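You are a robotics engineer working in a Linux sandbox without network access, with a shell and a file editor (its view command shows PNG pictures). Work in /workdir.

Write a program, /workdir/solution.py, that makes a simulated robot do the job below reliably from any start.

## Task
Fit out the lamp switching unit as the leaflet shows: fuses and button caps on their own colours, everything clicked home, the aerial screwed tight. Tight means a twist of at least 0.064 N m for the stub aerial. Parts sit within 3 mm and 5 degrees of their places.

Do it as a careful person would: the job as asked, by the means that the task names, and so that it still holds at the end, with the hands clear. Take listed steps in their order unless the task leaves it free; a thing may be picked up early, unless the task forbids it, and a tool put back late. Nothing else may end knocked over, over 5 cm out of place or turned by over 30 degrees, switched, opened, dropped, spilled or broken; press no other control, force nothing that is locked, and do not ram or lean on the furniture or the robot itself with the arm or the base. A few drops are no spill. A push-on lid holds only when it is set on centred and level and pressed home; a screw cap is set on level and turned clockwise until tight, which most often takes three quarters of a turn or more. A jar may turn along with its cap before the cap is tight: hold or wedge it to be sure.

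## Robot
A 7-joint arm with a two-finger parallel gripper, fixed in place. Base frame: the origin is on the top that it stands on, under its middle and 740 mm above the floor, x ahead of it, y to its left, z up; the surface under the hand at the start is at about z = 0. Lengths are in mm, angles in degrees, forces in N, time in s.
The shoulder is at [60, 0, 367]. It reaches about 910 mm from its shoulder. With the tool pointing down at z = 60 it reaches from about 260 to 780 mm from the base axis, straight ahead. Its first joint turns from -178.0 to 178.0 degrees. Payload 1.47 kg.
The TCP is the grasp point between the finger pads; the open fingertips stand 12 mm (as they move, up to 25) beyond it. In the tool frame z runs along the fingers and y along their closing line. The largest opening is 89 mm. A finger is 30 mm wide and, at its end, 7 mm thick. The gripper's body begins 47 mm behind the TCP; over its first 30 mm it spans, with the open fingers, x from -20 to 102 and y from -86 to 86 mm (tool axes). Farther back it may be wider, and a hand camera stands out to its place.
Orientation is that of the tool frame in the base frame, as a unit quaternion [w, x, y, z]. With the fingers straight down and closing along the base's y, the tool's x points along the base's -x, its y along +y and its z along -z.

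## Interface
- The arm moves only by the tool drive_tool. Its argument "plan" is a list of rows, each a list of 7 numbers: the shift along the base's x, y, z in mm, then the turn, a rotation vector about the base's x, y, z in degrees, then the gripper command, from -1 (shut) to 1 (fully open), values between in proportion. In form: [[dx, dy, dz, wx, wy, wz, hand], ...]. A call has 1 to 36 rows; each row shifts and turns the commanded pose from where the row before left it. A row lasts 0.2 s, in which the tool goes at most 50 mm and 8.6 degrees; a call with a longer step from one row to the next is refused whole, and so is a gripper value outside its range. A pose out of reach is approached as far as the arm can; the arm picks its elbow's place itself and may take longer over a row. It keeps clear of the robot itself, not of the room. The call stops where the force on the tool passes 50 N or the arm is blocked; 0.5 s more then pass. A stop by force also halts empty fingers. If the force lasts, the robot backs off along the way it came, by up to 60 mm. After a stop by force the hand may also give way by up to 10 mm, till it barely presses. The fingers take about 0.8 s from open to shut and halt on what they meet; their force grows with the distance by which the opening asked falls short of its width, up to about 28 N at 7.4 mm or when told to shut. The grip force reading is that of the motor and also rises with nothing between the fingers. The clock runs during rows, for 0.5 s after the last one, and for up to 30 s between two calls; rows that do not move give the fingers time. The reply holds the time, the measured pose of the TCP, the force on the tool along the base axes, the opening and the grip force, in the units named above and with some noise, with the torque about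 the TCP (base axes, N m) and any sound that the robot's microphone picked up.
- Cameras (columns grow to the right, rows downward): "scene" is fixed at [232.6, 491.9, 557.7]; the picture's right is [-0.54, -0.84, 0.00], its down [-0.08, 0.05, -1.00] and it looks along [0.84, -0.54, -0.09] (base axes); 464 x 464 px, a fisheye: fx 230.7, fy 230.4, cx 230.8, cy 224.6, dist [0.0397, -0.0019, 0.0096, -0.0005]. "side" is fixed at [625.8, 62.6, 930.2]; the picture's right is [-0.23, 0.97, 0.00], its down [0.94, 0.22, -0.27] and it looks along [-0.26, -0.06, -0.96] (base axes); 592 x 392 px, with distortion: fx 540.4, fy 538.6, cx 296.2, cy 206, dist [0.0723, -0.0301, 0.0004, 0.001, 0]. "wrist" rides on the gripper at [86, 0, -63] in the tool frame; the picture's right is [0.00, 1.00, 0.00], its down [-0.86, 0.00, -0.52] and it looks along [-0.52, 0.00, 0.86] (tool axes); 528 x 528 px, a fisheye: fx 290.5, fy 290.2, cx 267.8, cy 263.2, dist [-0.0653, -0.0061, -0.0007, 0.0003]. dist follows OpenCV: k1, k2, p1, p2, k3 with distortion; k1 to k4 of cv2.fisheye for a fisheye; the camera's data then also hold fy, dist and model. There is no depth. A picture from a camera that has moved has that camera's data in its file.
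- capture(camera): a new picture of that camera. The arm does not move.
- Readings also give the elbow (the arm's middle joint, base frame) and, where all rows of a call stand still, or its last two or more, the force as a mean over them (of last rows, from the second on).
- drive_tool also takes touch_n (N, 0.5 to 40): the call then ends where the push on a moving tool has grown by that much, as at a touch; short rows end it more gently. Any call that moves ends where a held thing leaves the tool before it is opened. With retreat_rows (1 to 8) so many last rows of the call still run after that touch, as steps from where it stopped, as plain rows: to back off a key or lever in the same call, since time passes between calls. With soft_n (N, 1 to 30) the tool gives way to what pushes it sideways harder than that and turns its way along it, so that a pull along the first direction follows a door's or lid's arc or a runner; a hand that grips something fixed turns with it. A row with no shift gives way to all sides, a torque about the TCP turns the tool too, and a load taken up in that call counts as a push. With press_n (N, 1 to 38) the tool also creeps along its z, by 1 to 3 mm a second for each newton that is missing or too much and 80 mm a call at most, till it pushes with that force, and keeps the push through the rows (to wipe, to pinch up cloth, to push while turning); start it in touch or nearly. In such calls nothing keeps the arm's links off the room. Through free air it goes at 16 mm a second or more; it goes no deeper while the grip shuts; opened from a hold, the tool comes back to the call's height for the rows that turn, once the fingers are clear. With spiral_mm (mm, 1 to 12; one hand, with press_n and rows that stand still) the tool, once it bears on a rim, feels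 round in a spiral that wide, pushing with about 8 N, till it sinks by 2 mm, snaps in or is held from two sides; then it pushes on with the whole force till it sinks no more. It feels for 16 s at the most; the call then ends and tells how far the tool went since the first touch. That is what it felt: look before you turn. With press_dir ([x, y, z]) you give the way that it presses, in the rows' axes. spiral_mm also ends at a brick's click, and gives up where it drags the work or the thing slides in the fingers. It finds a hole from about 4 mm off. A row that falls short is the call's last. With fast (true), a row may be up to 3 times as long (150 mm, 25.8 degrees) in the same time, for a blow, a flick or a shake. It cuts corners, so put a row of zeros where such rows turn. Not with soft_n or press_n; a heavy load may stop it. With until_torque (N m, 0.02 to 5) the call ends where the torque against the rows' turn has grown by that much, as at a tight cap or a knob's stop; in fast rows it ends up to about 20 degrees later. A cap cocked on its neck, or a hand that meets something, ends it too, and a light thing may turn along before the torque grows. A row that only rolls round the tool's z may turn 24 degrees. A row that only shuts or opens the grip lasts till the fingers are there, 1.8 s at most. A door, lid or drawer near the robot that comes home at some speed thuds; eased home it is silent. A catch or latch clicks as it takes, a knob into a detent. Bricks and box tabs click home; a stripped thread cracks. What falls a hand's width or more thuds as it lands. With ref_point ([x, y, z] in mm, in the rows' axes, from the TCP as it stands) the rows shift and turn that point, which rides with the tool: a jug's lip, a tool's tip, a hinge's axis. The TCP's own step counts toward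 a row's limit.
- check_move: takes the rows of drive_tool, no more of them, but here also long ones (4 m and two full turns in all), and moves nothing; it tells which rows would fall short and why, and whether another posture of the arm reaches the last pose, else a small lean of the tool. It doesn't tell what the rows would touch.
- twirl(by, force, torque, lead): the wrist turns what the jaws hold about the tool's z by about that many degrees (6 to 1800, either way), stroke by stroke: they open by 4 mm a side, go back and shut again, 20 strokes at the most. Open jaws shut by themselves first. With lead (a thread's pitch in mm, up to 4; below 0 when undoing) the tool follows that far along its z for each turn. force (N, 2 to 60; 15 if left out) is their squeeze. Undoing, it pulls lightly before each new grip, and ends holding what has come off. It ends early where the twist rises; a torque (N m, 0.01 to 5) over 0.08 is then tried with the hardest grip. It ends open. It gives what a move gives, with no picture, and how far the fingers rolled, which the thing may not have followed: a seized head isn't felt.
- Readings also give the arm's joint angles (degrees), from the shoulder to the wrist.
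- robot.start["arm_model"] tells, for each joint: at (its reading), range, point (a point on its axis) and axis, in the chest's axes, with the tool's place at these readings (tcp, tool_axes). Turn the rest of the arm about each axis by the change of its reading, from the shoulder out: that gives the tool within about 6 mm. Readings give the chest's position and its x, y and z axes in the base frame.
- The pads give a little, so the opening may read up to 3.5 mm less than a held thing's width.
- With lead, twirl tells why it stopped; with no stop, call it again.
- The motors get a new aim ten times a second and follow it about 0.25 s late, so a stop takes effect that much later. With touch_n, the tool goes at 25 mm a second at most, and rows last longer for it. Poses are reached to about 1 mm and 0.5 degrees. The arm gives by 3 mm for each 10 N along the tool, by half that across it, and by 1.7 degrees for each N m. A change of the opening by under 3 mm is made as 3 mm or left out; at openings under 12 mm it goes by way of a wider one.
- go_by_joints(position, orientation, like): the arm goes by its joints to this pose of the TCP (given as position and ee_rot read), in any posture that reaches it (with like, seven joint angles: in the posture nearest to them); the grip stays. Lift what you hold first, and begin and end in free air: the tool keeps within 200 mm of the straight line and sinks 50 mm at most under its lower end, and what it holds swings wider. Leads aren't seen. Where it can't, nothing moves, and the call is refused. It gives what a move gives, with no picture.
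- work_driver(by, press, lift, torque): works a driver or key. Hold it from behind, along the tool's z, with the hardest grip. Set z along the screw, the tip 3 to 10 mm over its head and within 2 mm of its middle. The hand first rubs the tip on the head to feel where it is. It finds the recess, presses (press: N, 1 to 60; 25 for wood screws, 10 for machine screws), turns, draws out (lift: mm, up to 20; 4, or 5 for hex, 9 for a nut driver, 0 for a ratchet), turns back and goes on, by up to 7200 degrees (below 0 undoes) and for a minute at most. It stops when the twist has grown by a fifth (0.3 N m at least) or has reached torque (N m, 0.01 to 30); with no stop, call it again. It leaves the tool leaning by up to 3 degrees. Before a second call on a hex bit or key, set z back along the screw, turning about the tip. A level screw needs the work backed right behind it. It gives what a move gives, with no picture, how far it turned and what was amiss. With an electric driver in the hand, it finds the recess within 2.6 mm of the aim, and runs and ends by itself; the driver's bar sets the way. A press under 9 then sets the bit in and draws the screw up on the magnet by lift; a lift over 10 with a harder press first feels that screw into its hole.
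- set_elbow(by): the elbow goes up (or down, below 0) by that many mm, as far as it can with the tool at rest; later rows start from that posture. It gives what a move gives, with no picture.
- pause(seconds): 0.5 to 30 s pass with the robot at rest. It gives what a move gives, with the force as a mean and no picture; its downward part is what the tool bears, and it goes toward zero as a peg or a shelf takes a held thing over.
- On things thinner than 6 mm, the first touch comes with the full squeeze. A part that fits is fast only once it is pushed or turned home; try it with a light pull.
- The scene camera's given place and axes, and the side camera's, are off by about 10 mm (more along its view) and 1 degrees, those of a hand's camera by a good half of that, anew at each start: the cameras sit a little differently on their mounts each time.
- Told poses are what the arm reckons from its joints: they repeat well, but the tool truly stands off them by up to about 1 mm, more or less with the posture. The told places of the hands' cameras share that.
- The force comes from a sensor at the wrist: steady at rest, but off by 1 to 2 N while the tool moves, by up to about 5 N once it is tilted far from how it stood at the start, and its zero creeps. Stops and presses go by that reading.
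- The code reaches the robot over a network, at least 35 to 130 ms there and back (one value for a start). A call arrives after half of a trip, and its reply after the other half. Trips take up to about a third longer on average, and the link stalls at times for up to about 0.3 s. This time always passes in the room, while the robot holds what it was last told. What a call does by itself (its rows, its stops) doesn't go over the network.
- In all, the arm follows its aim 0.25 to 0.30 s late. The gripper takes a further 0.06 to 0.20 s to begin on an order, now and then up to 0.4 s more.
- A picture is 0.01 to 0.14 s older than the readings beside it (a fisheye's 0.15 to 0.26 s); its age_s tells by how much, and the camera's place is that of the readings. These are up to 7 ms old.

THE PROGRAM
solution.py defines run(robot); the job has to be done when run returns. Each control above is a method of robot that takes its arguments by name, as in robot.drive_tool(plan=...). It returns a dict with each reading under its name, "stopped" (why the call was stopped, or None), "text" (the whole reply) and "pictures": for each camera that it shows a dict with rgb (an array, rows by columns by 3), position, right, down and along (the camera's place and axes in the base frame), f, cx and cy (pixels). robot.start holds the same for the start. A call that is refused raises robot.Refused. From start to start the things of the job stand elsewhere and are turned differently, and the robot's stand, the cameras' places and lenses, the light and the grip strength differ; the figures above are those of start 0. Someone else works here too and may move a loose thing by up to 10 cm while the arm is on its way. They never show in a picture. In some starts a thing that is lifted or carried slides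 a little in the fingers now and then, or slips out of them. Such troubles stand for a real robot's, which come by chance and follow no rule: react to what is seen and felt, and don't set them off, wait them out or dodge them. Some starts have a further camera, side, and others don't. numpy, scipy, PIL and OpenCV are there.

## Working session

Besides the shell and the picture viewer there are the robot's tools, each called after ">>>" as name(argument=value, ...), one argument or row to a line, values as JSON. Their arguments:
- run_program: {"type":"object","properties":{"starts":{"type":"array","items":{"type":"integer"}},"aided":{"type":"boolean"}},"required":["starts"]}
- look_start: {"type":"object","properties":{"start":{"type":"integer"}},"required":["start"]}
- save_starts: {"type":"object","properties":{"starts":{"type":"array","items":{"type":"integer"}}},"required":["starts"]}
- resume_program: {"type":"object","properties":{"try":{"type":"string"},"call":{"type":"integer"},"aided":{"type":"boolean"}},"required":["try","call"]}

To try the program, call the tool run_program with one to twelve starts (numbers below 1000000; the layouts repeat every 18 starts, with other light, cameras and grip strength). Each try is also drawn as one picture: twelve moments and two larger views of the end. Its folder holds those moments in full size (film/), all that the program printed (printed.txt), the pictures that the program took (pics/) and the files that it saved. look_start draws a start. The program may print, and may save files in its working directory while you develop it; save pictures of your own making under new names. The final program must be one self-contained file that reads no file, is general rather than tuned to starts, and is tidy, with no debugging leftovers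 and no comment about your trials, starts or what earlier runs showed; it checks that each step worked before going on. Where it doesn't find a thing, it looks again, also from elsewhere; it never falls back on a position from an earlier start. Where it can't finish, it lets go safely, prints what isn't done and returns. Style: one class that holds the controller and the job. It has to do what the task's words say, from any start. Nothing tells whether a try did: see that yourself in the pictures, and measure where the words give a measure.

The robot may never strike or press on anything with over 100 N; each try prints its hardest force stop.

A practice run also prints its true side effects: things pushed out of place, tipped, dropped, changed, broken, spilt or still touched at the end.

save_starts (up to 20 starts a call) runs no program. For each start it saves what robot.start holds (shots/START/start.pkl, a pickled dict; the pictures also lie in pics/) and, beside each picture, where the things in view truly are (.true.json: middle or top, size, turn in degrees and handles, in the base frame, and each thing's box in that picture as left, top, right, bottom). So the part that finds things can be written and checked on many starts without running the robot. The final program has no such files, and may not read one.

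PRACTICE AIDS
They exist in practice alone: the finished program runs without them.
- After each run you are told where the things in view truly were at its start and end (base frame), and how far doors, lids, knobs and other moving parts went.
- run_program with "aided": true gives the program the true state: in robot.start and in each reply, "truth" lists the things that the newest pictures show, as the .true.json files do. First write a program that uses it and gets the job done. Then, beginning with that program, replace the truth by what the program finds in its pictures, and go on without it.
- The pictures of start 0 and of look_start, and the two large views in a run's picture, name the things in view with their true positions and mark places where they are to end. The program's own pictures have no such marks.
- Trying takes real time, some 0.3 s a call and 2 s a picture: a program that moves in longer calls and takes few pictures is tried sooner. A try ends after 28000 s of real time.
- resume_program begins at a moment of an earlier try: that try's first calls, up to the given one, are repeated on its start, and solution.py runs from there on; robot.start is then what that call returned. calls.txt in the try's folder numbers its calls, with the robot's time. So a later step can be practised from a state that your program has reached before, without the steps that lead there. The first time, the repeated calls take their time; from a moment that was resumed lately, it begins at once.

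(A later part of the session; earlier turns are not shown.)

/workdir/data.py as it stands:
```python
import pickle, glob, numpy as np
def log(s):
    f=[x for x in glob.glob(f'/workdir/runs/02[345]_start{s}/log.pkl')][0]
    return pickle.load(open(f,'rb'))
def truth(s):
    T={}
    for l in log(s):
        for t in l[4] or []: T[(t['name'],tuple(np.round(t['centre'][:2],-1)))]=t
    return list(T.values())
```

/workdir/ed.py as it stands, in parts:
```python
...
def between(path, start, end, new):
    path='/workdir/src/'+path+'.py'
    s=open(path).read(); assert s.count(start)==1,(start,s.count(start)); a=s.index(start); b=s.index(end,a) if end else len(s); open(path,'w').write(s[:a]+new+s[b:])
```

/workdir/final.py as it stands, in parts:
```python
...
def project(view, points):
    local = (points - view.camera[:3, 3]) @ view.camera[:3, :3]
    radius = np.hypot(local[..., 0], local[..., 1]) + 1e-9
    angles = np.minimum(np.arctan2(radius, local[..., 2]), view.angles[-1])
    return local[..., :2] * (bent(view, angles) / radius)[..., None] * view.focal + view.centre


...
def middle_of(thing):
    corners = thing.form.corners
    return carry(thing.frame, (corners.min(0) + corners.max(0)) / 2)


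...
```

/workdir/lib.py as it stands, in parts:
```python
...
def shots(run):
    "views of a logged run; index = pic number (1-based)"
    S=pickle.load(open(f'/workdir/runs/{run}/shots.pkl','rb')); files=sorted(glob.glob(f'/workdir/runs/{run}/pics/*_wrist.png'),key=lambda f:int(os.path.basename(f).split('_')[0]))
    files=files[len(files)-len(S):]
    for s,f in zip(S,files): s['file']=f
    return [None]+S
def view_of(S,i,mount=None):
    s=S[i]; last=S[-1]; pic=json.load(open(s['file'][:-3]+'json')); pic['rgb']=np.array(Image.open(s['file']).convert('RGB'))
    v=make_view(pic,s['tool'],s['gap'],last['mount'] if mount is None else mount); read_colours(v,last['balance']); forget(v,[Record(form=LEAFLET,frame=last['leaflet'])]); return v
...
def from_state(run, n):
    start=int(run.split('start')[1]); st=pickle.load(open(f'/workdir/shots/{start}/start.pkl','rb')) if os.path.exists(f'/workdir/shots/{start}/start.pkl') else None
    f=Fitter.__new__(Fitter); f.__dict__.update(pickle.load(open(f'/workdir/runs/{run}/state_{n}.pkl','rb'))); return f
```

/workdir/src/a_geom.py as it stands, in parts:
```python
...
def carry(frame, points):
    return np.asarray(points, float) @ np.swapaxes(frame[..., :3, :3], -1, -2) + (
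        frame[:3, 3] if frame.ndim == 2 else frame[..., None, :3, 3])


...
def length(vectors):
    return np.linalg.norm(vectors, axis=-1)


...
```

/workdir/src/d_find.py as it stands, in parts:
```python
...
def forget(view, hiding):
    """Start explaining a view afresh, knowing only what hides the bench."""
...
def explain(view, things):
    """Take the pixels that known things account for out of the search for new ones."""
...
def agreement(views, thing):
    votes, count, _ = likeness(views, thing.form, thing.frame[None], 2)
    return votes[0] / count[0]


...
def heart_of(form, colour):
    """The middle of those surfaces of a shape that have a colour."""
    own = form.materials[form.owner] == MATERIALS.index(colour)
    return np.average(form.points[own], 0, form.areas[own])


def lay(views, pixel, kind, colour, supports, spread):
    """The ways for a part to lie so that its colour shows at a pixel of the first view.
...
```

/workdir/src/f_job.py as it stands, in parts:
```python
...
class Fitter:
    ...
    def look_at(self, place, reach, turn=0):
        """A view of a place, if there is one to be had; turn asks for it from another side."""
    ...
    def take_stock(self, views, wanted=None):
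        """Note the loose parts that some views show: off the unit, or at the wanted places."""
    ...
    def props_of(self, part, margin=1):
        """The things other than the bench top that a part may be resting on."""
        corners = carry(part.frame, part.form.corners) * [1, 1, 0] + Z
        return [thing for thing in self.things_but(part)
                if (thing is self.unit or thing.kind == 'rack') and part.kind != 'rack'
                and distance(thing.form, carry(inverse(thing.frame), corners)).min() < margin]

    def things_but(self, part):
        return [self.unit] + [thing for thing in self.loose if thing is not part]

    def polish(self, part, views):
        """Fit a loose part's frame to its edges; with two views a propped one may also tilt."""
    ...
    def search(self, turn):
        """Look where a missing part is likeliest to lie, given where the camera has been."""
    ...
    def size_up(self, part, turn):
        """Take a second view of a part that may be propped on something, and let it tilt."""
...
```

```bash
cd /workdir && cat src/c_edges.py; cat lib.py ed.py t37.py lg.sh build.sh; ls runs | tail -30; nproc; free -g
```

```text
# ---------------------------------------------------------------- the fisheye on the wrist

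def camera_pose(picture):
    axes = np.array([picture['right'], picture['down'], picture['along']], float).T
    return pose(Rotation.from_matrix(axes).as_matrix(), picture['position'])


def make_view(picture, tool, gap, mount):
    """A picture with its lens, the pose of the hand and the corrected pose of the camera."""
    angles = np.linspace(0, 1.3, 600)
    told = camera_pose(picture)
    return Record(raw=np.asarray(picture['rgb'], np.uint8), told=told, camera=told @ mount,
                  focal=np.array([picture['f'], picture['fy']]), angles=angles,
                  centre=np.array([picture['cx'], picture['cy']]),
                  lens=np.append(np.asarray(picture['dist'])[::-1], 1),
                  hand=Record(form=hand_shape(round(gap, 1)), frame=tool), load=[])


def bent(view, angles):
    return angles * np.polyval(view.lens, angles * angles)


def project(view, points):
    local = (points - view.camera[:3, 3]) @ view.camera[:3, :3]
    radius = np.hypot(local[..., 0], local[..., 1]) + 1e-9
    angles = np.minimum(np.arctan2(radius, local[..., 2]), view.angles[-1])
    return local[..., :2] * (bent(view, angles) / radius)[..., None] * view.focal + view.centre


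def rays_through(view, pixels):
    flat = (pixels - view.centre) / view.focal
    angles = np.interp(length(flat), bent(view, view.angles), view.angles)[..., None]
    local = np.concatenate([unit_length(flat) * np.sin(angles), np.cos(angles)], -1)
    return local @ view.camera[:3, :3].T


def on_plane(view, pixels, height):
    rays, eye = rays_through(view, pixels), view.camera[:3, 3]
    return eye + rays * (height - eye[2]) / np.minimum(rays[..., 2:], -1e-3)


def in_frame(view, pixels, border=0):
    size = np.array(view.rgb.shape[1::-1])
    return (((pixels >= border) & (pixels <= size - 1 - border)).all(-1)
            & (length(pixels - view.centre) < 0.52 * size[0] - border))


# ---------------------------------------------------------------- fitting outlines

def outline(view, thing, scene):
    """Points on a thing's visible edges, their normals in the picture and their contrast."""
    form, frame, eye = thing.form, thing.frame, view.camera[:3, 3]
    starts, ends, left, right, owner = form.edges
    front = form.normals @ carry(inverse(frame), eye) > form.levels
    shade = 0.5 + 0.5 * (form.normals @ frame[2, :3]).clip(0)
    crease = front[left] & front[right] & (abs(shade[left] - shade[right]) > 0.3)
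    chosen = np.flatnonzero(((front[left] != front[right]) | crease)
                            & (form.materials[owner] != OTHER))
    starts, ends = carry(frame, starts), carry(frame, ends)
    spans = length(project(view, starts[chosen]) - project(view, ends[chosen]))
    counts = np.clip(np.round(spans / 2.5), 1, 30).astype(int)
    edge, spans = np.repeat(chosen, counts), np.repeat(spans, counts)
    share = np.concatenate([(np.arange(n) + 0.5) / n for n in counts])
    runs, crease, own = (ends - starts)[edge], crease[edge], form.materials[owner[edge]]
    inner, outer = np.where(front[left], [left, right], [right, left])[:, edge]
    points = starts[edge] + share[:, None] * runs
    sights, ranges, pixels = unit_length(points - eye), length(points - eye), project(view, points)

    outward = unit_length(np.cross(sights, runs))
    widths = [((points - carry(frame, form.centres[face])) * outward).sum(1) / ranges * view.focal[0]
              for face in (inner, outer)]
    outward *= np.sign(widths[0])[:, None]
    probes = np.vstack([sights + outward * step / view.focal[0] for step in (-2, -0.3, 0.3, 2.2)])
    met, seen = (column.reshape(4, -1) for column in cast(scene, eye, probes))
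    contrast = (PALETTE[seen[2]] * np.where(crease, shade[outer], 0.8)[:, None]
                - PALETTE[own] * shade[inner, None]) @ (np.eye(3) - 0.2)
    good = ((seen[0] == own) & (seen[1] == own) & (seen[2] == seen[3]) & (seen[2] != OTHER)
            & (met[1:3].min(0) > ranges - 4) & (length(contrast) > 18)
            & ((seen[2] == own) == crease) & (~crease | (np.abs(widths).min(0) > 1.5))
            & ((spans < 12) | (abs(share - 0.5) < 0.5 - 2 / spans.clip(1)))
            & (spans > 0.5) & in_frame(view, pixels, 6))
    normals = unit_length(project(view, points + 1e-3 * runs) - pixels)[:, ::-1] * [1, -1]
    normals *= np.sign((normals * (project(view, points + outward / 10) - pixels)).sum(1))[:, None]
    return Record(points=points[good], pixels=pixels[good], normals=normals[good],
                  contrast=unit_length(contrast[good]), owner=owner[edge][good])


def edge_offsets(view, line, reach):
    """How far, in pixels, the picture's edges lie outside an outline, and how plain they are."""
    steps = np.arange(-reach - 4, reach + 4.01, 0.25)
    places = line.pixels[:, None] + steps[:, None] * line.normals[:, None]
    along = line.normals[:, None, ::-1] * [1, -1]
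    profile = np.mean([cv2.remap(view.rgb, (places + side * along).astype(np.float32), None,
                                 cv2.INTER_LINEAR) for side in (-1, 0, 1)], 0) / 255
    rise = ((profile[:, 8:] - profile[:, :-8]) @ (np.eye(3) - 0.2) * line.contrast[:, None]).sum(2)
    liking = np.exp(-0.5 * (steps[4:-4] / (1.2 * reach)) ** 2) * (abs(steps[4:-4]) <= reach)
    best, rows = (rise * liking).argmax(1) + 4, np.arange(len(rise))
    light = profile[rows[:, None], best[:, None] + np.arange(-9, 10)] ** 2.2
    inner, outer = light[:, :2].mean(1), light[:, -2:].mean(1)
    mixed = ((light.mean(1) - inner) * (outer - inner)).sum(1) / (length(outer - inner) ** 2 + 1e-9)
    fine = (0.5 - mixed) * 19 / 4
    return steps[best] + fine.clip(-2, 2), np.clip(rise[rows, best - 4] / 0.08, 0, 1) * (abs(fine) < 1.3)


def edge_terms(view, thing, scene, reach):
    """An outline with its offsets and their change, per mm, as its points move in the room."""
    line = outline(view, thing, scene)
    line.offsets, line.weights = (edge_offsets(view, line, reach) if len(line.points)
                                  else np.zeros((2, 0)))
    line.slopes = np.stack([((project(view, line.points + 0.01 * axis) - line.pixels)
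                             * line.normals).sum(1) / 0.01 for axis in np.eye(3)], 1)
    return line


def levers(line, frame):
    """Change of the offsets with a shift and turn of the outline along a frame's own axes."""
    turns = np.radians(np.cross(line.points - frame[:3, 3], line.slopes))
    return np.hstack([line.slopes @ frame[:3, :3], turns @ frame[:3, :3]])


def joined(lines):
    return (np.concatenate([line.offsets for line in lines]),
            np.concatenate([line.weights for line in lines]))


def robust_step(slopes, offsets, weights, drift, spread, reach):
    """The step that best meets the offsets, stray ones aside, and the spread of the unknowns."""
    step = np.zeros(len(spread))
    for _ in range(8):
        misses = (offsets - slopes @ step) / max(0.3, reach / 5)
        trust = weights / (1 + misses ** 2) / (0.6 * max(1, reach / 3)) ** 2
        normal = slopes.T @ (slopes * trust[:, None]) + np.diag(1 / np.square(spread))
        step = np.linalg.solve(normal, slopes.T @ (trust * offsets) - drift / np.square(spread))
    return step


def refine(views, thing, others, spread, reaches, axes=np.eye(3)):
    """Fit a thing's frame to its outlines; gives the share of them that the pictures bear out.

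    spread limits the three shifts and three turns along the given axes, about the thing's middle.
    """
    drift, support = np.zeros(6), 0.0
    for reach in reaches:
        lines = [edge_terms(view, thing, [thing, view.hand] + view.load + others, reach)
                 for view in views]
        offsets, weights = joined(lines)
        if len(offsets) < 8:
            return 0.0
        pivot = pose(axes, middle_of(thing))
        slopes = np.vstack([levers(line, pivot) for line in lines])
        step = robust_step(slopes, offsets, weights, drift, spread, reach)
        thing.frame, drift = pivot @ twist(step) @ inverse(pivot) @ thing.frame, drift + step
        support = np.mean(weights * (abs(offsets - slopes @ step) < 1))
    return support


def middle_of(thing):
    corners = thing.form.corners
    return carry(thing.frame, (corners.min(0) + corners.max(0)) / 2)


def calibrate(views, unit, mount, reaches):
    """Fit the camera's mount together with the unit, allowing for the arm's small errors."""
    spread = np.concatenate([[6, 6, 6, 0.7, 0.7, 0.7], [20, 20, 0.5, 0.1, 0.1, 10]]
                            + [[0.4, 0.4, 0.4, 0.06, 0.06, 0.06]] * len(views))
    drift = np.zeros(len(spread))
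    for reach in reaches:
        lines = [edge_terms(view, unit, [unit, view.hand], reach) for view in views]
        slopes = []
        for index, (view, line) in enumerate(zip(views, lines)):
            rows = np.zeros((len(line.points), len(views) + 2, 6))
            rows[:, 0], rows[:, 1] = -levers(line, view.camera), levers(line, unit.frame)
            rows[:, index + 2] = levers(line, view.hand.frame)
            slopes.append(rows.reshape(-1, len(spread)))
        step = robust_step(np.vstack(slopes), *joined(lines), drift, spread, reach)
        mount, unit.frame = mount @ twist(step[:6]), unit.frame @ twist(step[6:12])
        drift[:12] += step[:12]
        for view in views:
            view.camera = view.told @ mount
    return mount
import glob,sys
from data import *
from tools import sheet
import os
for f in os.environ.get('PARTS','a_geom b_models c_edges d_find e_grips f_job').split(): exec(compile(open(f'/workdir/src/{f}.py').read(),f,'exec'))
np.set_printoptions(precision=2,suppress=True,linewidth=170)
def six(F): return np.r_[F[:3,3],Rotation.from_matrix(F[:3,:3]).as_rotvec(degrees=True)]
def dots(view,lines,k=3,box=None):
    im=cv2.resize(view.rgb.clip(0,255).astype(np.uint8),None,fx=k,fy=k,interpolation=cv2.INTER_CUBIC)
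    for l in lines:
        if l is None: continue
        for p in l.pixels: cv2.circle(im,tuple(np.round(((p+.5)*k-.5)*8).astype(int)),7,(0,255,255),-1,cv2.LINE_AA,3)
    if box: x,y,w,h=[int(v*k) for v in box]; im=im[max(0,y):y+h,max(0,x):x+w]
    return im
def true_part(t):
    n=t['name'].split(); R=spin(Z,t.get('yaw',0))
    if n[-1]=='fuse': kind,col,R='fuse',n[0],R@spin(X,t['tilt'])
    elif n[-1]=='cap': kind,col='cap',n[0]; R=R@spin(X,t['tilt'])
    elif n[0]=='relay': kind,col,R='relay','blue',R@spin(X,t['tilt'])
    elif n[0]=='radio': kind,col='radio','red'; R=R@spin(X,t['tilt'])
    elif n[-1]=='aerial': kind,col,R='aerial','brass',R@spin(Z,90)@spin(X,t['tilt'])
    else: return None
    form=part_shape(kind,col); mid=(form.corners.min(0)+form.corners.max(0))/2
    F=pose(R,t['centre']-R@mid)
    if t['centre'][2]<12 and not(kind=='fuse' and t['centre'][2]>4): F[2,3]-=carry(F,form.corners)[:,2].min()
    return Record(kind=kind,colour=col,form=form,frame=F,name=t['name'])
import json
from PIL import Image
def shots(run):
    "views of a logged run; index = pic number (1-based)"
    S=pickle.load(open(f'/workdir/runs/{run}/shots.pkl','rb')); files=sorted(glob.glob(f'/workdir/runs/{run}/pics/*_wrist.png'),key=lambda f:int(os.path.basename(f).split('_')[0]))
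    files=files[len(files)-len(S):]
    for s,f in zip(S,files): s['file']=f
    return [None]+S
def view_of(S,i,mount=None):
    s=S[i]; last=S[-1]; pic=json.load(open(s['file'][:-3]+'json')); pic['rgb']=np.array(Image.open(s['file']).convert('RGB'))
    v=make_view(pic,s['tool'],s['gap'],last['mount'] if mount is None else mount); read_colours(v,last['balance']); forget(v,[Record(form=LEAFLET,frame=last['leaflet'])]); return v
def crop(v,place,half,k,lines=()):
    c=project(v,place); return dots(v,lines,k,(c[0]-half,c[1]-half,2*half,2*half))
def from_state(run, n):
    start=int(run.split('start')[1]); st=pickle.load(open(f'/workdir/shots/{start}/start.pkl','rb')) if os.path.exists(f'/workdir/shots/{start}/start.pkl') else None
    f=Fitter.__new__(Fitter); f.__dict__.update(pickle.load(open(f'/workdir/runs/{run}/state_{n}.pkl','rb'))); return f
def sub(path, old, new):
    path='/workdir/src/'+path+'.py'
    s=open(path).read(); assert s.count(old)==1,(path,old[:60],s.count(old)); open(path,'w').write(s.replace(old,new))
def between(path, start, end, new):
    path='/workdir/src/'+path+'.py'
    s=open(path).read(); assert s.count(start)==1,(start,s.count(start)); a=s.index(start); b=s.index(end,a) if end else len(s); open(path,'w').write(s[:a]+new+s[b:])
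from lib import *
def why(f,way,things):
    out={}
    for gap in way.gaps:
        for nm,points,margin in zip(('fing','body'),hand_points(round(gap)),(0.6,5)):
            P=carry(np.array(way.path),points).reshape(-1,3); cell=f.cell_of(P); h=P[:,2]
            c=dict(stand=distance(STAND,P).min()-3,wall=(f.to_wall[cell]-50*(h>130)).min()-3,clutter=np.maximum(f.to_clutter[cell],h-115).min()-3,leaf=distance(LEAFLET,carry(inverse(f.leaflet.frame),P)).min()-3)
            if nm=='body': c['table']=h.min()-6
            for t in things: c[getattr(t,'kind','unit')+str(middle_of(t)[:2].round())]=distance(t.form,carry(inverse(t.frame),P[P[:,2]<85])).min()-margin if (P[:,2]<85).any() else 9
            for k,v in c.items():
                if v<0: out[nm+':'+k]=round(min(out.get(nm+':'+k,0),v),1)
    if not out and not f.reachable([way]): out['reach']=1
    return out
def ang(T): return f'{T[:3,3].round()} h{bearing(np.cross(T[:3,1],-Z)):.0f} t{np.degrees(np.arctan2(T[2,0],-T[2,2])):.0f}'
def maps(f,name='tmp/v.png'):
    im=np.zeros(f.bare.shape+(3,),np.uint8); im[f.seen]=60; im[f.bench]=(40,40,120); im[f.bare]=(80,110,160); im[f.to_clutter<0]=(255,0,0); im[f.to_wall<0]=(200,200,0)
    im[distance(LEAFLET,carry(inverse(f.leaflet.frame),f.CELLS+3*Z))<0]=255; im[f.off_unit(f.CELLS)<0]=(0,200,0)
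    for p in f.loose: im[f.cell_of(middle_of(p))]=(255,0,255)
    Image.fromarray(cv2.resize(im[::-1,::-1],None,fx=4,fy=4,interpolation=0)).save(name)
if __name__=='__main__':
    from collections import Counter
    f=from_state(sys.argv[1],int(sys.argv[2])); seat=f.seats[int(sys.argv[3])]; maps(f)
    print([(p.colour,p.kind,middle_of(p).round().tolist(),round(p.match,2),round(getattr(p,'support',0),2)) for p in f.loose]); print('leaflet',six(f.leaflet.frame))
    part=max([p for p in f.loose if (p.kind,p.colour)==(seat.kind,seat.colour)],key=lambda p:p.match); things=f.things_but(part)
    for w in fitting_grips(part)[:20:2]:
        print('fit',ang(w.path[-1]),why(f,w,things),'| seat',[why(f,s,things) for s in seatings(w.held,f.home_of(seat))[:2]])
    C=Counter(tuple(sorted(why(f,w,things))) for w in carrying_grips(part)[::3]); print(*C.most_common(12),sep='\n')
#!/bin/sh
# lg.sh run from to [width]
grep -v -e REFUSED -e "heard: snap$" -e 'unit True' runs/$1/printed.txt | sed -e 's/; the commanded pose is now the measured one//' -e 's/  */ /g' -e 's/\[ /[/g' | cut -c1-${4:-200} | sed -n "$2,$3p"
#!/bin/sh
# build.sh [tail]  -> solution.py
cd /workdir
cat src/a_geom.py src/b_models.py src/c_edges.py src/d_find.py src/e_grips.py src/f_job.py > final.py
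cat final.py $1 > solution.py
python -m py_compile solution.py
030_start2
031_start0
032_start1
032_start13
032_start14
032_start16
032_start17
032_start3
032_start4
032_start5
032_start6
032_start7
032_start8
032_start9
033_start1
033_start16
034_start0
034_start11
034_start4
034_start8
035_start14
035_start17
035_start38
035_start39
035_start4
035_start43
035_start48
035_start5
035_start6
035_start9
2
               total        used        free      shared  buff/cache   available
Mem:               3           0           3           0           0           3
Swap:              0           0           0
```

```bash
cd /workdir
python - <<'E'
from ed import *
between('f_job','    def size_up(self, part, turn):','    # ------------------------------------------------------------ picking up','''    def size_up(self, part, turn):
        """Take a second view of a part that may be propped or shows badly, and read it afresh."""
        props = self.props_of(part, 4)
        if (props or part.support < 0.6) and (
                second := self.look_at(middle_of(part), 150, turn + 110)):
            views = [part.views[0], second]
            for rack in props[props[:1] == [self.unit]:]:
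                self.polish(rack, views)
            self.reread(part, views)
        return part

    def reread(self, part, views):
        """Weigh the ways in which a part may be lying against each other, in two views."""
        for view in views:
            forget(view, [self.leaflet])
            explain(view, self.things_but(part))
        pixel = project(views[0], carry(part.frame, heart_of(part.form, part.colour)))
        manner = (((2, 10, 18), (2, 2, 3, 14, 14, 10)) if self.props_of(part, 4)
                  else ((0,), (3, 3, 0, 0, 0, 7)))
        readings = [part] + lay(views, pixel, part.kind, part.colour, *manner)
        self.loose = self.things_but(part)[1:]
        for reading in readings:
            self.polish(reading, views)
            reading.match = agreement(views, reading)
        best = max(readings, key=lambda rival: rival.match + rival.support + 0.1 * (rival is part))
        vars(part).update(vars(best))
        self.loose.append(part)

''')
E
grep -n -e FOUND -e '^#.*pick' runs/035_start6/printed.txt | cut -c1-220 | head -40
```

```text
5:#26 t48/76 FOUND purfus[ 508.5 -604.1    2.5] up[-0.  1.  0.] m0.47 s0.73  [('purple fuse', [508.0, -605.0, 3.0], -144.0, 90)]
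6:#29 t52/82 pick pic12 purfus[ 508.7 -604.5    2.5] up[0. 1. 0.] m0.43 s0.77 CARRY tot1.2 [ 508. -603.   28.] h-53 t12 gap31 q [-52.  65.  -3.  58.   4.  44.  -1.]
10:#50 t91/128 FOUND purfus[ 449.7 -300.7    2.6] up[ 0.  1. -0.] m0.50 s0.79  [('purple fuse', [450.0, -301.0, 3.0], 150.0, 90)]
11:#54 t98/138 pick pic15 purfus[ 449.8 -301.     2.6] up[ 0.  1. -0.] m0.53 s0.68 direct tot3.7 [ 460. -282.   26.] h-119 t59 gap31 q [ -9.  46.   0. 104. -56.  74. 151.]
27:#115 t181/242 FOUND redfus[ 787.  -303.5    2.6] up[0. 1. 0.] m0.53 s0.76  [('red fuse', [786.0, -304.0, 3.0], -74.0, 90)]
28:#118 t186/248 pick pic22 redfus[ 786.6 -303.     2.6] up[-0.  1. -0.] m0.50 s0.90 CARRY tot4.1 [ 776. -306.   29.] h17 t36 gap31 q [-29.  64.   2.  67.  48.  32. -83.]
35:#147 t237/304 FOUND redfus[ 349.6 -240.     2.5] up[ 0.  1. -0.] m0.50 s0.79  [('red fuse', [349.0, -240.0, 3.0], 120.0, 90)]
36:#152 t245/314 pick pic27 redfus[ 349.7 -239.5    2.5] up[0. 1. 0.] m0.57 s0.69 direct tot4.2 [ 368. -229.   26.] h-149 t59 gap31 q [ 12.  50. -26. 104. -18.  76. 147.]
49:#209 t324/416 FOUND yelfus[ 526.4 -176.7    2.5] up[-0.  1.  0.] m0.60 s0.59  [('yellow fuse', [526.0, -177.0, 3.0], 18.0, 90)]
50:#212 t328/420 pick pic32 yelfus[ 526.6 -175.7    2.5] up[ 0.  1. -0.] m0.55 s0.90 CARRY tot1.2 [ 529. -183.   26.] h-73 t-0 gap31 q [-21.  30.  -0. 121.   1.  30.  49.]
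54:#233 t368/461 FOUND yelfus[ 449.9 -300.     2.6] up[ 0.  1. -0.] m0.64 s0.70  [('yellow fuse', [450.0, -301.0, 3.0], 150.0, 90)]
55:#237 t376/469 pick pic35 yelfus[ 450.4 -300.4    2.6] up[ 0.  1. -0.] m0.64 s0.77 direct tot3.8 [ 461. -282.   26.] h-120 t59 gap31 q [ -9.  46.   0. 103. -56.  74. 151.]
68:#292 t454/565 FOUND blucap[ 415.7 -211.     6.5] up[-0. -0.  1.] m0.74 s0.83  [('blue button cap', [416.0, -211.0, 7.0], 121.0, 0)]
69:#296 t460/575 pick pic40 blucap[ 415.6 -211.     6.5] up[-0. -0.  1.] m0.72 s0.93 direct tot1.1 [ 416. -211.   29.] h-35 t-0 gap32 q [-30.  18.  -0. 141.   1.  21.   3.]
83:#325 t504/633 FOUND blucap[ 321.  -471.7   18.5] up[0.4 0.9 0. ] m0.51 s0.79 propped [('blue button cap', [320.0, -472.0, 18.0], -116.0, 84)]
84:#328 t510/641 pick pic48 blucap[ 321.  -471.8   18.6] up[0.3 0.9 0.1] m0.48 s0.80 CARRY tot1.4 [ 319. -468.   43.] h-33 t0 gap32 q [-62.  32.   0. 113.  -0.  35. -27.]
88:#350 t553/702 FOUND blucap[ 388.1 -228.1    6.5] up[0. 0. 1.] m0.54 s0.34  [('blue button cap', [389.0, -227.0, 10.0], -178.0, 84)]
89:#353 t559/709 pick pic51 blucap[ 386.8 -225.7    6.5] up[-0.  0.  1.] m0.59 s0.46 direct tot1.2 [ 387. -226.   29.] h-19 t0 gap32 q [-34.  17.  -1. 143.   1.  20. -16.]
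95:#370 t586/738 FOUND blucap[ 389.7 -226.1    6.5] up[-0. -0.  1.] m0.64 s0.31  [('blue button cap', [388.0, -225.0, 10.0], 163.0, 84)]
96:#373 t594/748 pick pic54 blucap[ 390.3 -226.5    6.5] up[-0. -0.  1.] m0.33 s0.25 direct tot2.0 [ 390. -226.   29.] h-29 t0 gap32 q [-33.  16.  -1. 143.   1.  20.  -5.]
101:#390 t622/775 FOUND blucap[ 392.4 -223.2    6.5] up[ 0. -0.  1.] m0.73 s0.38  [('blue button cap', [389.0, -225.0, 10.0], 152.0, 84)]
102:#393 t630/785 pick pic57 blucap[ 391.  -226.2    6.5] up[ 0. -0.  1.] m0.38 s0.34 direct tot2.0 [ 391. -226.   29.] h-48 t-0 gap32 q [-34.  17.  -0. 143.   0.  20.  15.]
107:#410 t657/808 FOUND blucap[ 392.9 -221.1    6.5] up[-0. -0.  1.] m0.73 s0.49  [('blue button cap', [391.0, -225.0, 10.0], 134.0, 84)]
108:#413 t663/818 pick pic60 blucap[ 390.9 -222.2    6.5] up[-0. -0.  1.] m0.70 s0.41 direct tot1.4 [ 391. -222.   29.] h-59 t-0 gap32 q [-33.  17.  -0. 143.   0.  20.  24.]
113:#430 t687/844 FOUND blucap[ 391.1 -222.5    6.5] up[0. 0. 1.] m0.61 s0.36  [('blue button cap', [391.0, -224.0, 10.0], 122.0, 90)]
114:#433 t693/851 pick pic63 blucap[ 388.2 -224.1    6.5] up[0. 0. 1.] m0.59 s0.47 direct tot1.3 [ 388. -224.   29.] h4 t0 gap32 q [-34.  16.   0. 144.  -0.  20. -39.]
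119:#450 t718/876 FOUND blucap[ 390.  -224.9    6.5] up[-0.  0.  1.] m0.54 s0.51  [('blue button cap', [391.0, -224.0, 10.0], 122.0, 90)]
120:#453 t723/884 pick pic66 blucap[ 389.7 -225.2    6.5] up[-0.  0.  1.] m0.58 s0.47 direct tot1.2 [ 390. -225.   29.] h26 t0 gap32 q [-34.  16.  -0. 144.  -1.  19. -62.]
147:#523 t816/1025 FOUND blucap[ 465.7 -467.9   18.4] up[0.1 1.  0. ] m0.15 s0.98 propped [('blue button cap', [465.0, -468.0, 18.0], 46.0, 90)]
148:#529 t826/1035 pick pic79 blucap[ 465.8 -467.8   18.5] up[0.1 1.  0. ] m0.60 s0.93 direct tot5.3 [ 454. -456.   36.] h-44 t55 gap32 q [-53.  50.  -1. 132.  -9. -57.   0.]
160:#584 t899/1153 FOUND whicap[401.8 -12.8   6.5] up[ 0. -0.  1.] m0.69 s0.87  [('white button cap', [401.0, -13.0, 7.0], 2.0, 0)]
161:#587 t904/1158 pick pic84 whicap[401.5 -12.3   6.5] up[ 0. -0.  1.] m0.70 s0.83 direct tot1.2 [402. -12.  29.] h-7 t-0 gap32 q [ -1.  10.  -1. 155.   1.  15.   4.]
173:#634 t966/1232 FOUND oracap[ 500.9 -215.4    6.5] up[0. 0. 1.] m0.58 s0.95  [('orange button cap', [501.0, -216.0, 7.0], -111.0, 0)]
174:#637 t972/1239 pick pic89 oracap[ 501.1 -215.2    6.5] up[0. 0. 1.] m0.56 s0.96 direct tot0.6 [ 501. -215.   29.] h-25 t-0 gap32 q [-26.  28.  -0. 124.   0.  28.  -2.]
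186:#685 t1035/1322 FOUND blurel[ 547.4 -305.8   10.5] up[ 0.  1. -0.] m0.48 s0.89  [('relay', [547.0, -306.0, 11.0], -35.0, 90)]
187:#689 t1043/1328 pick pic94 blurel[ 548.  -305.2   10.5] up[ 0.  1. -0.] m0.48 s0.85 direct tot8.8 [ 534. -325.   29.] h55 t53 gap40 q [ -56.   56.    2.   83.   50.   74. -139.]
205:#778 t1159/1484 FOUND blurel[ 268.3 -189.1   10.5] up[-0.  1.  0.] m0.41 s0.89  [('relay', [268.0, -189.0, 11.0], 166.0, 90)]
206:#785 t1170/1498 pick pic101 blurel[ 268.5 -187.3   10.5] up[-0.  1.  0.] m0.53 s0.68 direct tot3.4 [ 274. -166.   29.] h-104 t53 gap40 q [ 20.  47.   1. 139. 121. -50.   6.]
218:#839 t1245/1602 FOUND blurel[ 322.8 -114.4   10.5] up[0. 1. 0.] m0.55 s0.91  [('relay', [323.0, -115.0, 11.0], -24.0, 90)]
219:#845 t1254/1610 pick pic106 blurel[ 323.3 -115.    10.5] up[0. 1. 0.] m0.47 s0.82 direct tot3.7 [ 314. -135.   29.] h66 t53 gap40 q [ -67.   54.   -2.  112. -139.  -64.    9.]
```

```bash
cd /workdir && cat > t39.py <<'E'
from lib import *
import time
run, state, kind, colour = sys.argv[1], int(sys.argv[2]), sys.argv[3], sys.argv[4]
f = from_state(run, state); S = shots(run)
for spec in sys.argv[5:]:
    ids = [int(i) for i in spec.split(',')]
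    views = [view_of(S, i) for i in ids]
    f.loose = [p for p in f.loose if p.kind == 'rack']
    tr = [t for t in S[ids[0]]['truth'] if colour in t['name'] and kind in t['name']]
    place = np.array(tr[0]['centre'])
    found = f.take_stock(views[:1], lambda at: length(at - place) < 40)
    def brief(p): return f'{p.colour[:3]}{p.kind[:3]}{middle_of(p).round(1)} up{p.frame[2,:3]} m{p.match:.2f} s{getattr(p,"support",0):.2f}'
    print(ids, 'truth', [(t['centre'], t['yaw'], t['tilt']) for t in tr]); print('  first', [brief(p) for p in found])
    for p in found:
        if p.kind == kind:
            t0 = time.time(); f.reread(p, views); print('  reread', brief(p), round(time.time() - t0, 1))
E
ls runs/035_start6/state_* | tr '\n' ' ' | cut -c1-900; echo; python t39.py 035_start6 $(ls runs/035_start6 | grep state | sed 's/state_//;s/.pkl//' | sort -n | awk '$1>330' | head -1) cap blue 50,51 53,54 56,57 59,60 62,63 65,66
```

```text
runs/035_start6/state_1008.pkl runs/035_start6/state_1017.pkl runs/035_start6/state_1038.pkl runs/035_start6/state_106.pkl runs/035_start6/state_1063.pkl runs/035_start6/state_128.pkl runs/035_start6/state_136.pkl runs/035_start6/state_143.pkl runs/035_start6/state_163.pkl runs/035_start6/state_205.pkl runs/035_start6/state_221.pkl runs/035_start6/state_23.pkl runs/035_start6/state_230.pkl runs/035_start6/state_248.pkl runs/035_start6/state_288.pkl runs/035_start6/state_307.pkl runs/035_start6/state_311.pkl runs/035_start6/state_339.pkl runs/035_start6/state_347.pkl runs/035_start6/state_367.pkl runs/035_start6/state_38.pkl runs/035_start6/state_387.pkl runs/035_start6/state_407.pkl runs/035_start6/state_427.pkl runs/035_start6/state_447.pkl runs/035_start6/state_461.pkl runs/035_start6/state_47.pkl runs/035_start6/state_502.pkl runs/035_start6/state_540.pkl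 runs/035_start6/state_579.pkl

[50, 51] truth [([389.0, -227.0, 10.0], -178.0, 84)]
  first ['blucap[ 388.1 -228.1    6.5] up[0. 0. 1.] m0.54 s0.34']
  reread blucap[ 389.3 -226.    10. ] up[-0.  1. -0.] m0.63 s0.67 0.2
[53, 54] truth [([388.0, -225.0, 10.0], 163.0, 84)]
  first ['blucap[ 389.7 -226.1    6.5] up[-0. -0.  1.] m0.64 s0.31']
  reread blucap[ 388.5 -223.7   10. ] up[0. 1. 0.] m0.61 s0.44 0.2
[56, 57] truth [([389.0, -225.0, 10.0], 152.0, 84)]
  first ['blucap[ 392.4 -223.2    6.5] up[ 0. -0.  1.] m0.73 s0.38']
  reread blucap[ 390.2 -223.6   10. ] up[0. 1. 0.] m0.69 s0.53 0.2
[59, 60] truth [([391.0, -225.0, 10.0], 134.0, 84)]
  first ['blucap[ 392.9 -221.1    6.5] up[-0. -0.  1.] m0.73 s0.49']
  reread blucap[ 391.6 -224.3   10. ] up[-0.  1.  0.] m0.73 s0.73 0.2
[62, 63] truth [([391.0, -224.0, 10.0], 122.0, 90)]
  first ['blucap[ 391.1 -222.5    6.5] up[0. 0. 1.] m0.61 s0.36']
  reread blucap[ 391.3 -223.5   10. ] up[-0.  1. -0.] m0.61 s0.66 0.2
[65, 66] truth [([391.0, -224.0, 10.0], 122.0, 90)]
  first ['blucap[ 390.  -224.9    6.5] up[-0.  0.  1.] m0.54 s0.51']
  reread blucap[ 391.9 -224.    10. ] up[ 0.  1. -0.] m0.57 s0.87 0.2
```

```bash
cd /workdir && python - <<'E'
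import json,glob
from collections import Counter
for s in range(18):
    names=Counter()
    for f in glob.glob(f'shots/{s}/pics/*.true.json')+glob.glob(f'shots/{s}/*.true.json'):
        d=json.load(open(f)); d=d if isinstance(d,list) else d.get('things',d)
        c=Counter(t['name'] for t in d)
        names|=c
    print(s,{k:v for k,v in names.items() if not any(x in k for x in ('fuse','cap','aerial','radio')) or v>1})
E
grep -n -A12 "study" runs/035_start9/printed.txt | cut -c1-900 | head -4
```

```text
0 {'lamp switching unit': 1, 'relay': 3, 'leaflet': 1}
1 {'lamp switching unit': 1, 'relay': 3}
2 {'lamp switching unit': 1, 'relay': 3}
3 {'lamp switching unit': 1, 'relay': 3, 'leaflet': 1}
4 {'lamp switching unit': 1, 'relay': 3}
5 {'lamp switching unit': 1, 'relay': 3}
6 {'lamp switching unit': 1, 'relay': 3, 'leaflet': 1}
7 {'lamp switching unit': 1, 'relay': 3}
8 {'lamp switching unit': 1, 'relay': 3, 'leaflet': 1}
9 {'lamp switching unit': 1, 'relay': 3}
10 {'lamp switching unit': 1, 'relay': 3}
11 {'lamp switching unit': 1, 'relay': 3, 'leaflet': 1}
12 {'lamp switching unit': 1, 'relay': 3}
13 {'lamp switching unit': 1, 'relay': 3}
14 {'lamp switching unit': 1, 'relay': 3, 'leaflet': 1}
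15 {'lamp switching unit': 1, 'relay': 3, 'leaflet': 1}
16 {'lamp switching unit': 1, 'relay': 3}
17 {'lamp switching unit': 1, 'relay': 3}
2:#25 t40/79 study (('purple', 'red', 'yellow'), ('blue', 'white', 'orange')) mount [-1.96, -0.23, 2.22, -0.36, 0.62, -0.12] unit [ 530.3 -240.2    0.1   -0.1    0.   -44.7] leaflet [ 785.9 -104.4  -47.3]
3-      racrac[ 731.4 -405.6    6.5] up[0. 0. 1.] m0.46 s0.32 | blurel[418.3 -89.6  10.5] up[ 0.  1. -0.] m0.39 s0.80 | blurel[472.  -44.6  10.5] up[-0.  1. -0.] m0.42 s0.86 | blurel[274.7 -20.1  10.5] up[-0.  1. -0.] m0.43 s0.75 | whicap[ 405.4 -345.3    6.5] up[ 0. -0.  1.] m0.66 s0.72 | blucap[ 312.6 -131.4    6.5] up[0. 0. 1.] m0.64 s0.94 | braaer[ 786.  -352.4    6. ] up[ 0.   1.  -0.1] m0.48 s0.90 | redfus[ 714.5 -408.7    4.1] up[ 0.  1. -0.] m0.38 s0.76 | oracap[282.5  68.9   6.5] up[-0. -0.  1.] m0.57 s0.69 | yelfus[ 623.1 -140.1    2.6] up[0. 1. 0.] m0.30 s0.74 | purfus[ 498.8 -482.9    2.5] up[0. 1. 0.] m0.41 s0.57 | whicap[ 586.1 -553.1    6.5] up[ 0. -0.  1.] m0.25 s0.49 | redfus[ 559.3 -542.3    9.7] up[0. 0. 1.] m0.25 s0.32
4-      pic11 stock: redrad[ 575.2 -551.2    6. ] up[ 0. -0.  1.] m0.57 s0.86 | purfus[ 499.1 -483.4    2.5] up[0. 1. 0.] m0.40 s0.65
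5-#28 t50/86 FOUND purfus[ 499.1 -483.4    2.5] up[0. 1. 0.] m0.40 s0.65  [('purple fuse', [499.0, -484.0, 3.0], 5.0, 90)]
```

```bash
cd /workdir && python - <<'E'
import re,glob
from collections import defaultdict
D=defaultdict(list)
for f in sorted(glob.glob('runs/035_start*/printed.txt')):
    L=open(f).read().splitlines(); kind=None
    for i,l in enumerate(L):
        m=re.search(r'pick pic\d+ (\w{6})',l)
        if m: kind=m.group(1)
        m=re.search(r'inhand sup([\d.]+) shift \[\s*([-\d.]+)\s+([-\d.]+)\s*\] (\w+)',l)
        if m:
            n=0
            for l2 in L[i+1:]:
                if 'push' in l2: n+=1
                if 'in: tool' in l2 or 'inhand' in l2 or 'FOUND' in l2: break
            D[kind].append(f"{m.group(1)}/{m.group(3)}"+('' if m.group(4)=='True' else 'F')+(f'x{n}' if n>1 else ''))
for k,v in D.items(): print(k,' '.join(v))
E
```

```text
purfus 0.54/0.3 0.64/0.1 0.57/-0.9 0.77/0.4 0.73/-1.8 0.61/0. 0.78/-0.2 0.79/0.4 0.57/2.6F 0.51/0.4
redfus 0.66/-1. 0.30/0.1x2 0.45/-1.1 0.95/1. 0.60/0.1 0.85/0.9 0.52/1.2 0.74/-0.3 0.83/-0.6 0.77/-0.3
yelfus 0.80/0.3 0.70/-0.3 0.87/-0. 0.57/0.4 0.65/-1.7x2 0.81/-0.6 0.68/-0.3x2 0.77/1.3x3 0.00/0.F 0.33/0.8 0.59/0.2 0.57/-1. 0.90/0.4 0.58/0.2
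blucap 0.46/-0.2 0.42/0.8 0.25/0.9 0.29/0.7 0.49/-0.2 0.38/1.5 0.60/-0.5 0.36/0.6
whicap 0.37/0.3 0.63/-0.5 0.35/-0.9 0.25/-0.3 0.41/-0.2 0.59/-0.5 0.44/0.3 0.51/0.2
oracap 0.58/-0.1 0.45/0.6 0.55/0.3 0.46/-0.8 0.44/0.1 0.57/-0.2 0.62/-0.2 0.45/0.
blurel 0.57/-0.5 0.39/0.3 0.80/-0.8 0.51/0. 0.32/-2.1x7 0.33/1. 0.46/-0.4 0.61/-0.9 0.56/-0.8 0.41/-0.7x3 0.48/-0.4 0.37/0.1x3 0.39/-1.2 0.34/-0.3x7 0.37/0.3x7 0.21/0.x7 0.43/-0.1 0.54/0.2 0.58/0.8 0.38/1.1 0.36/-0.2 0.52/0.1 0.48/-0.1 0.52/0.7 0.46/0.5
redrad 0.67/-0.2 0.67/-0.5x5 0.64/-1.2 0.53/0.4 0.68/-1.3 0.63/-1.
braaer 0.50/-0.2 0.67/1.8 0.74/0.2 0.78/-0.1 0.76/-0.6 0.50/-0.8
```

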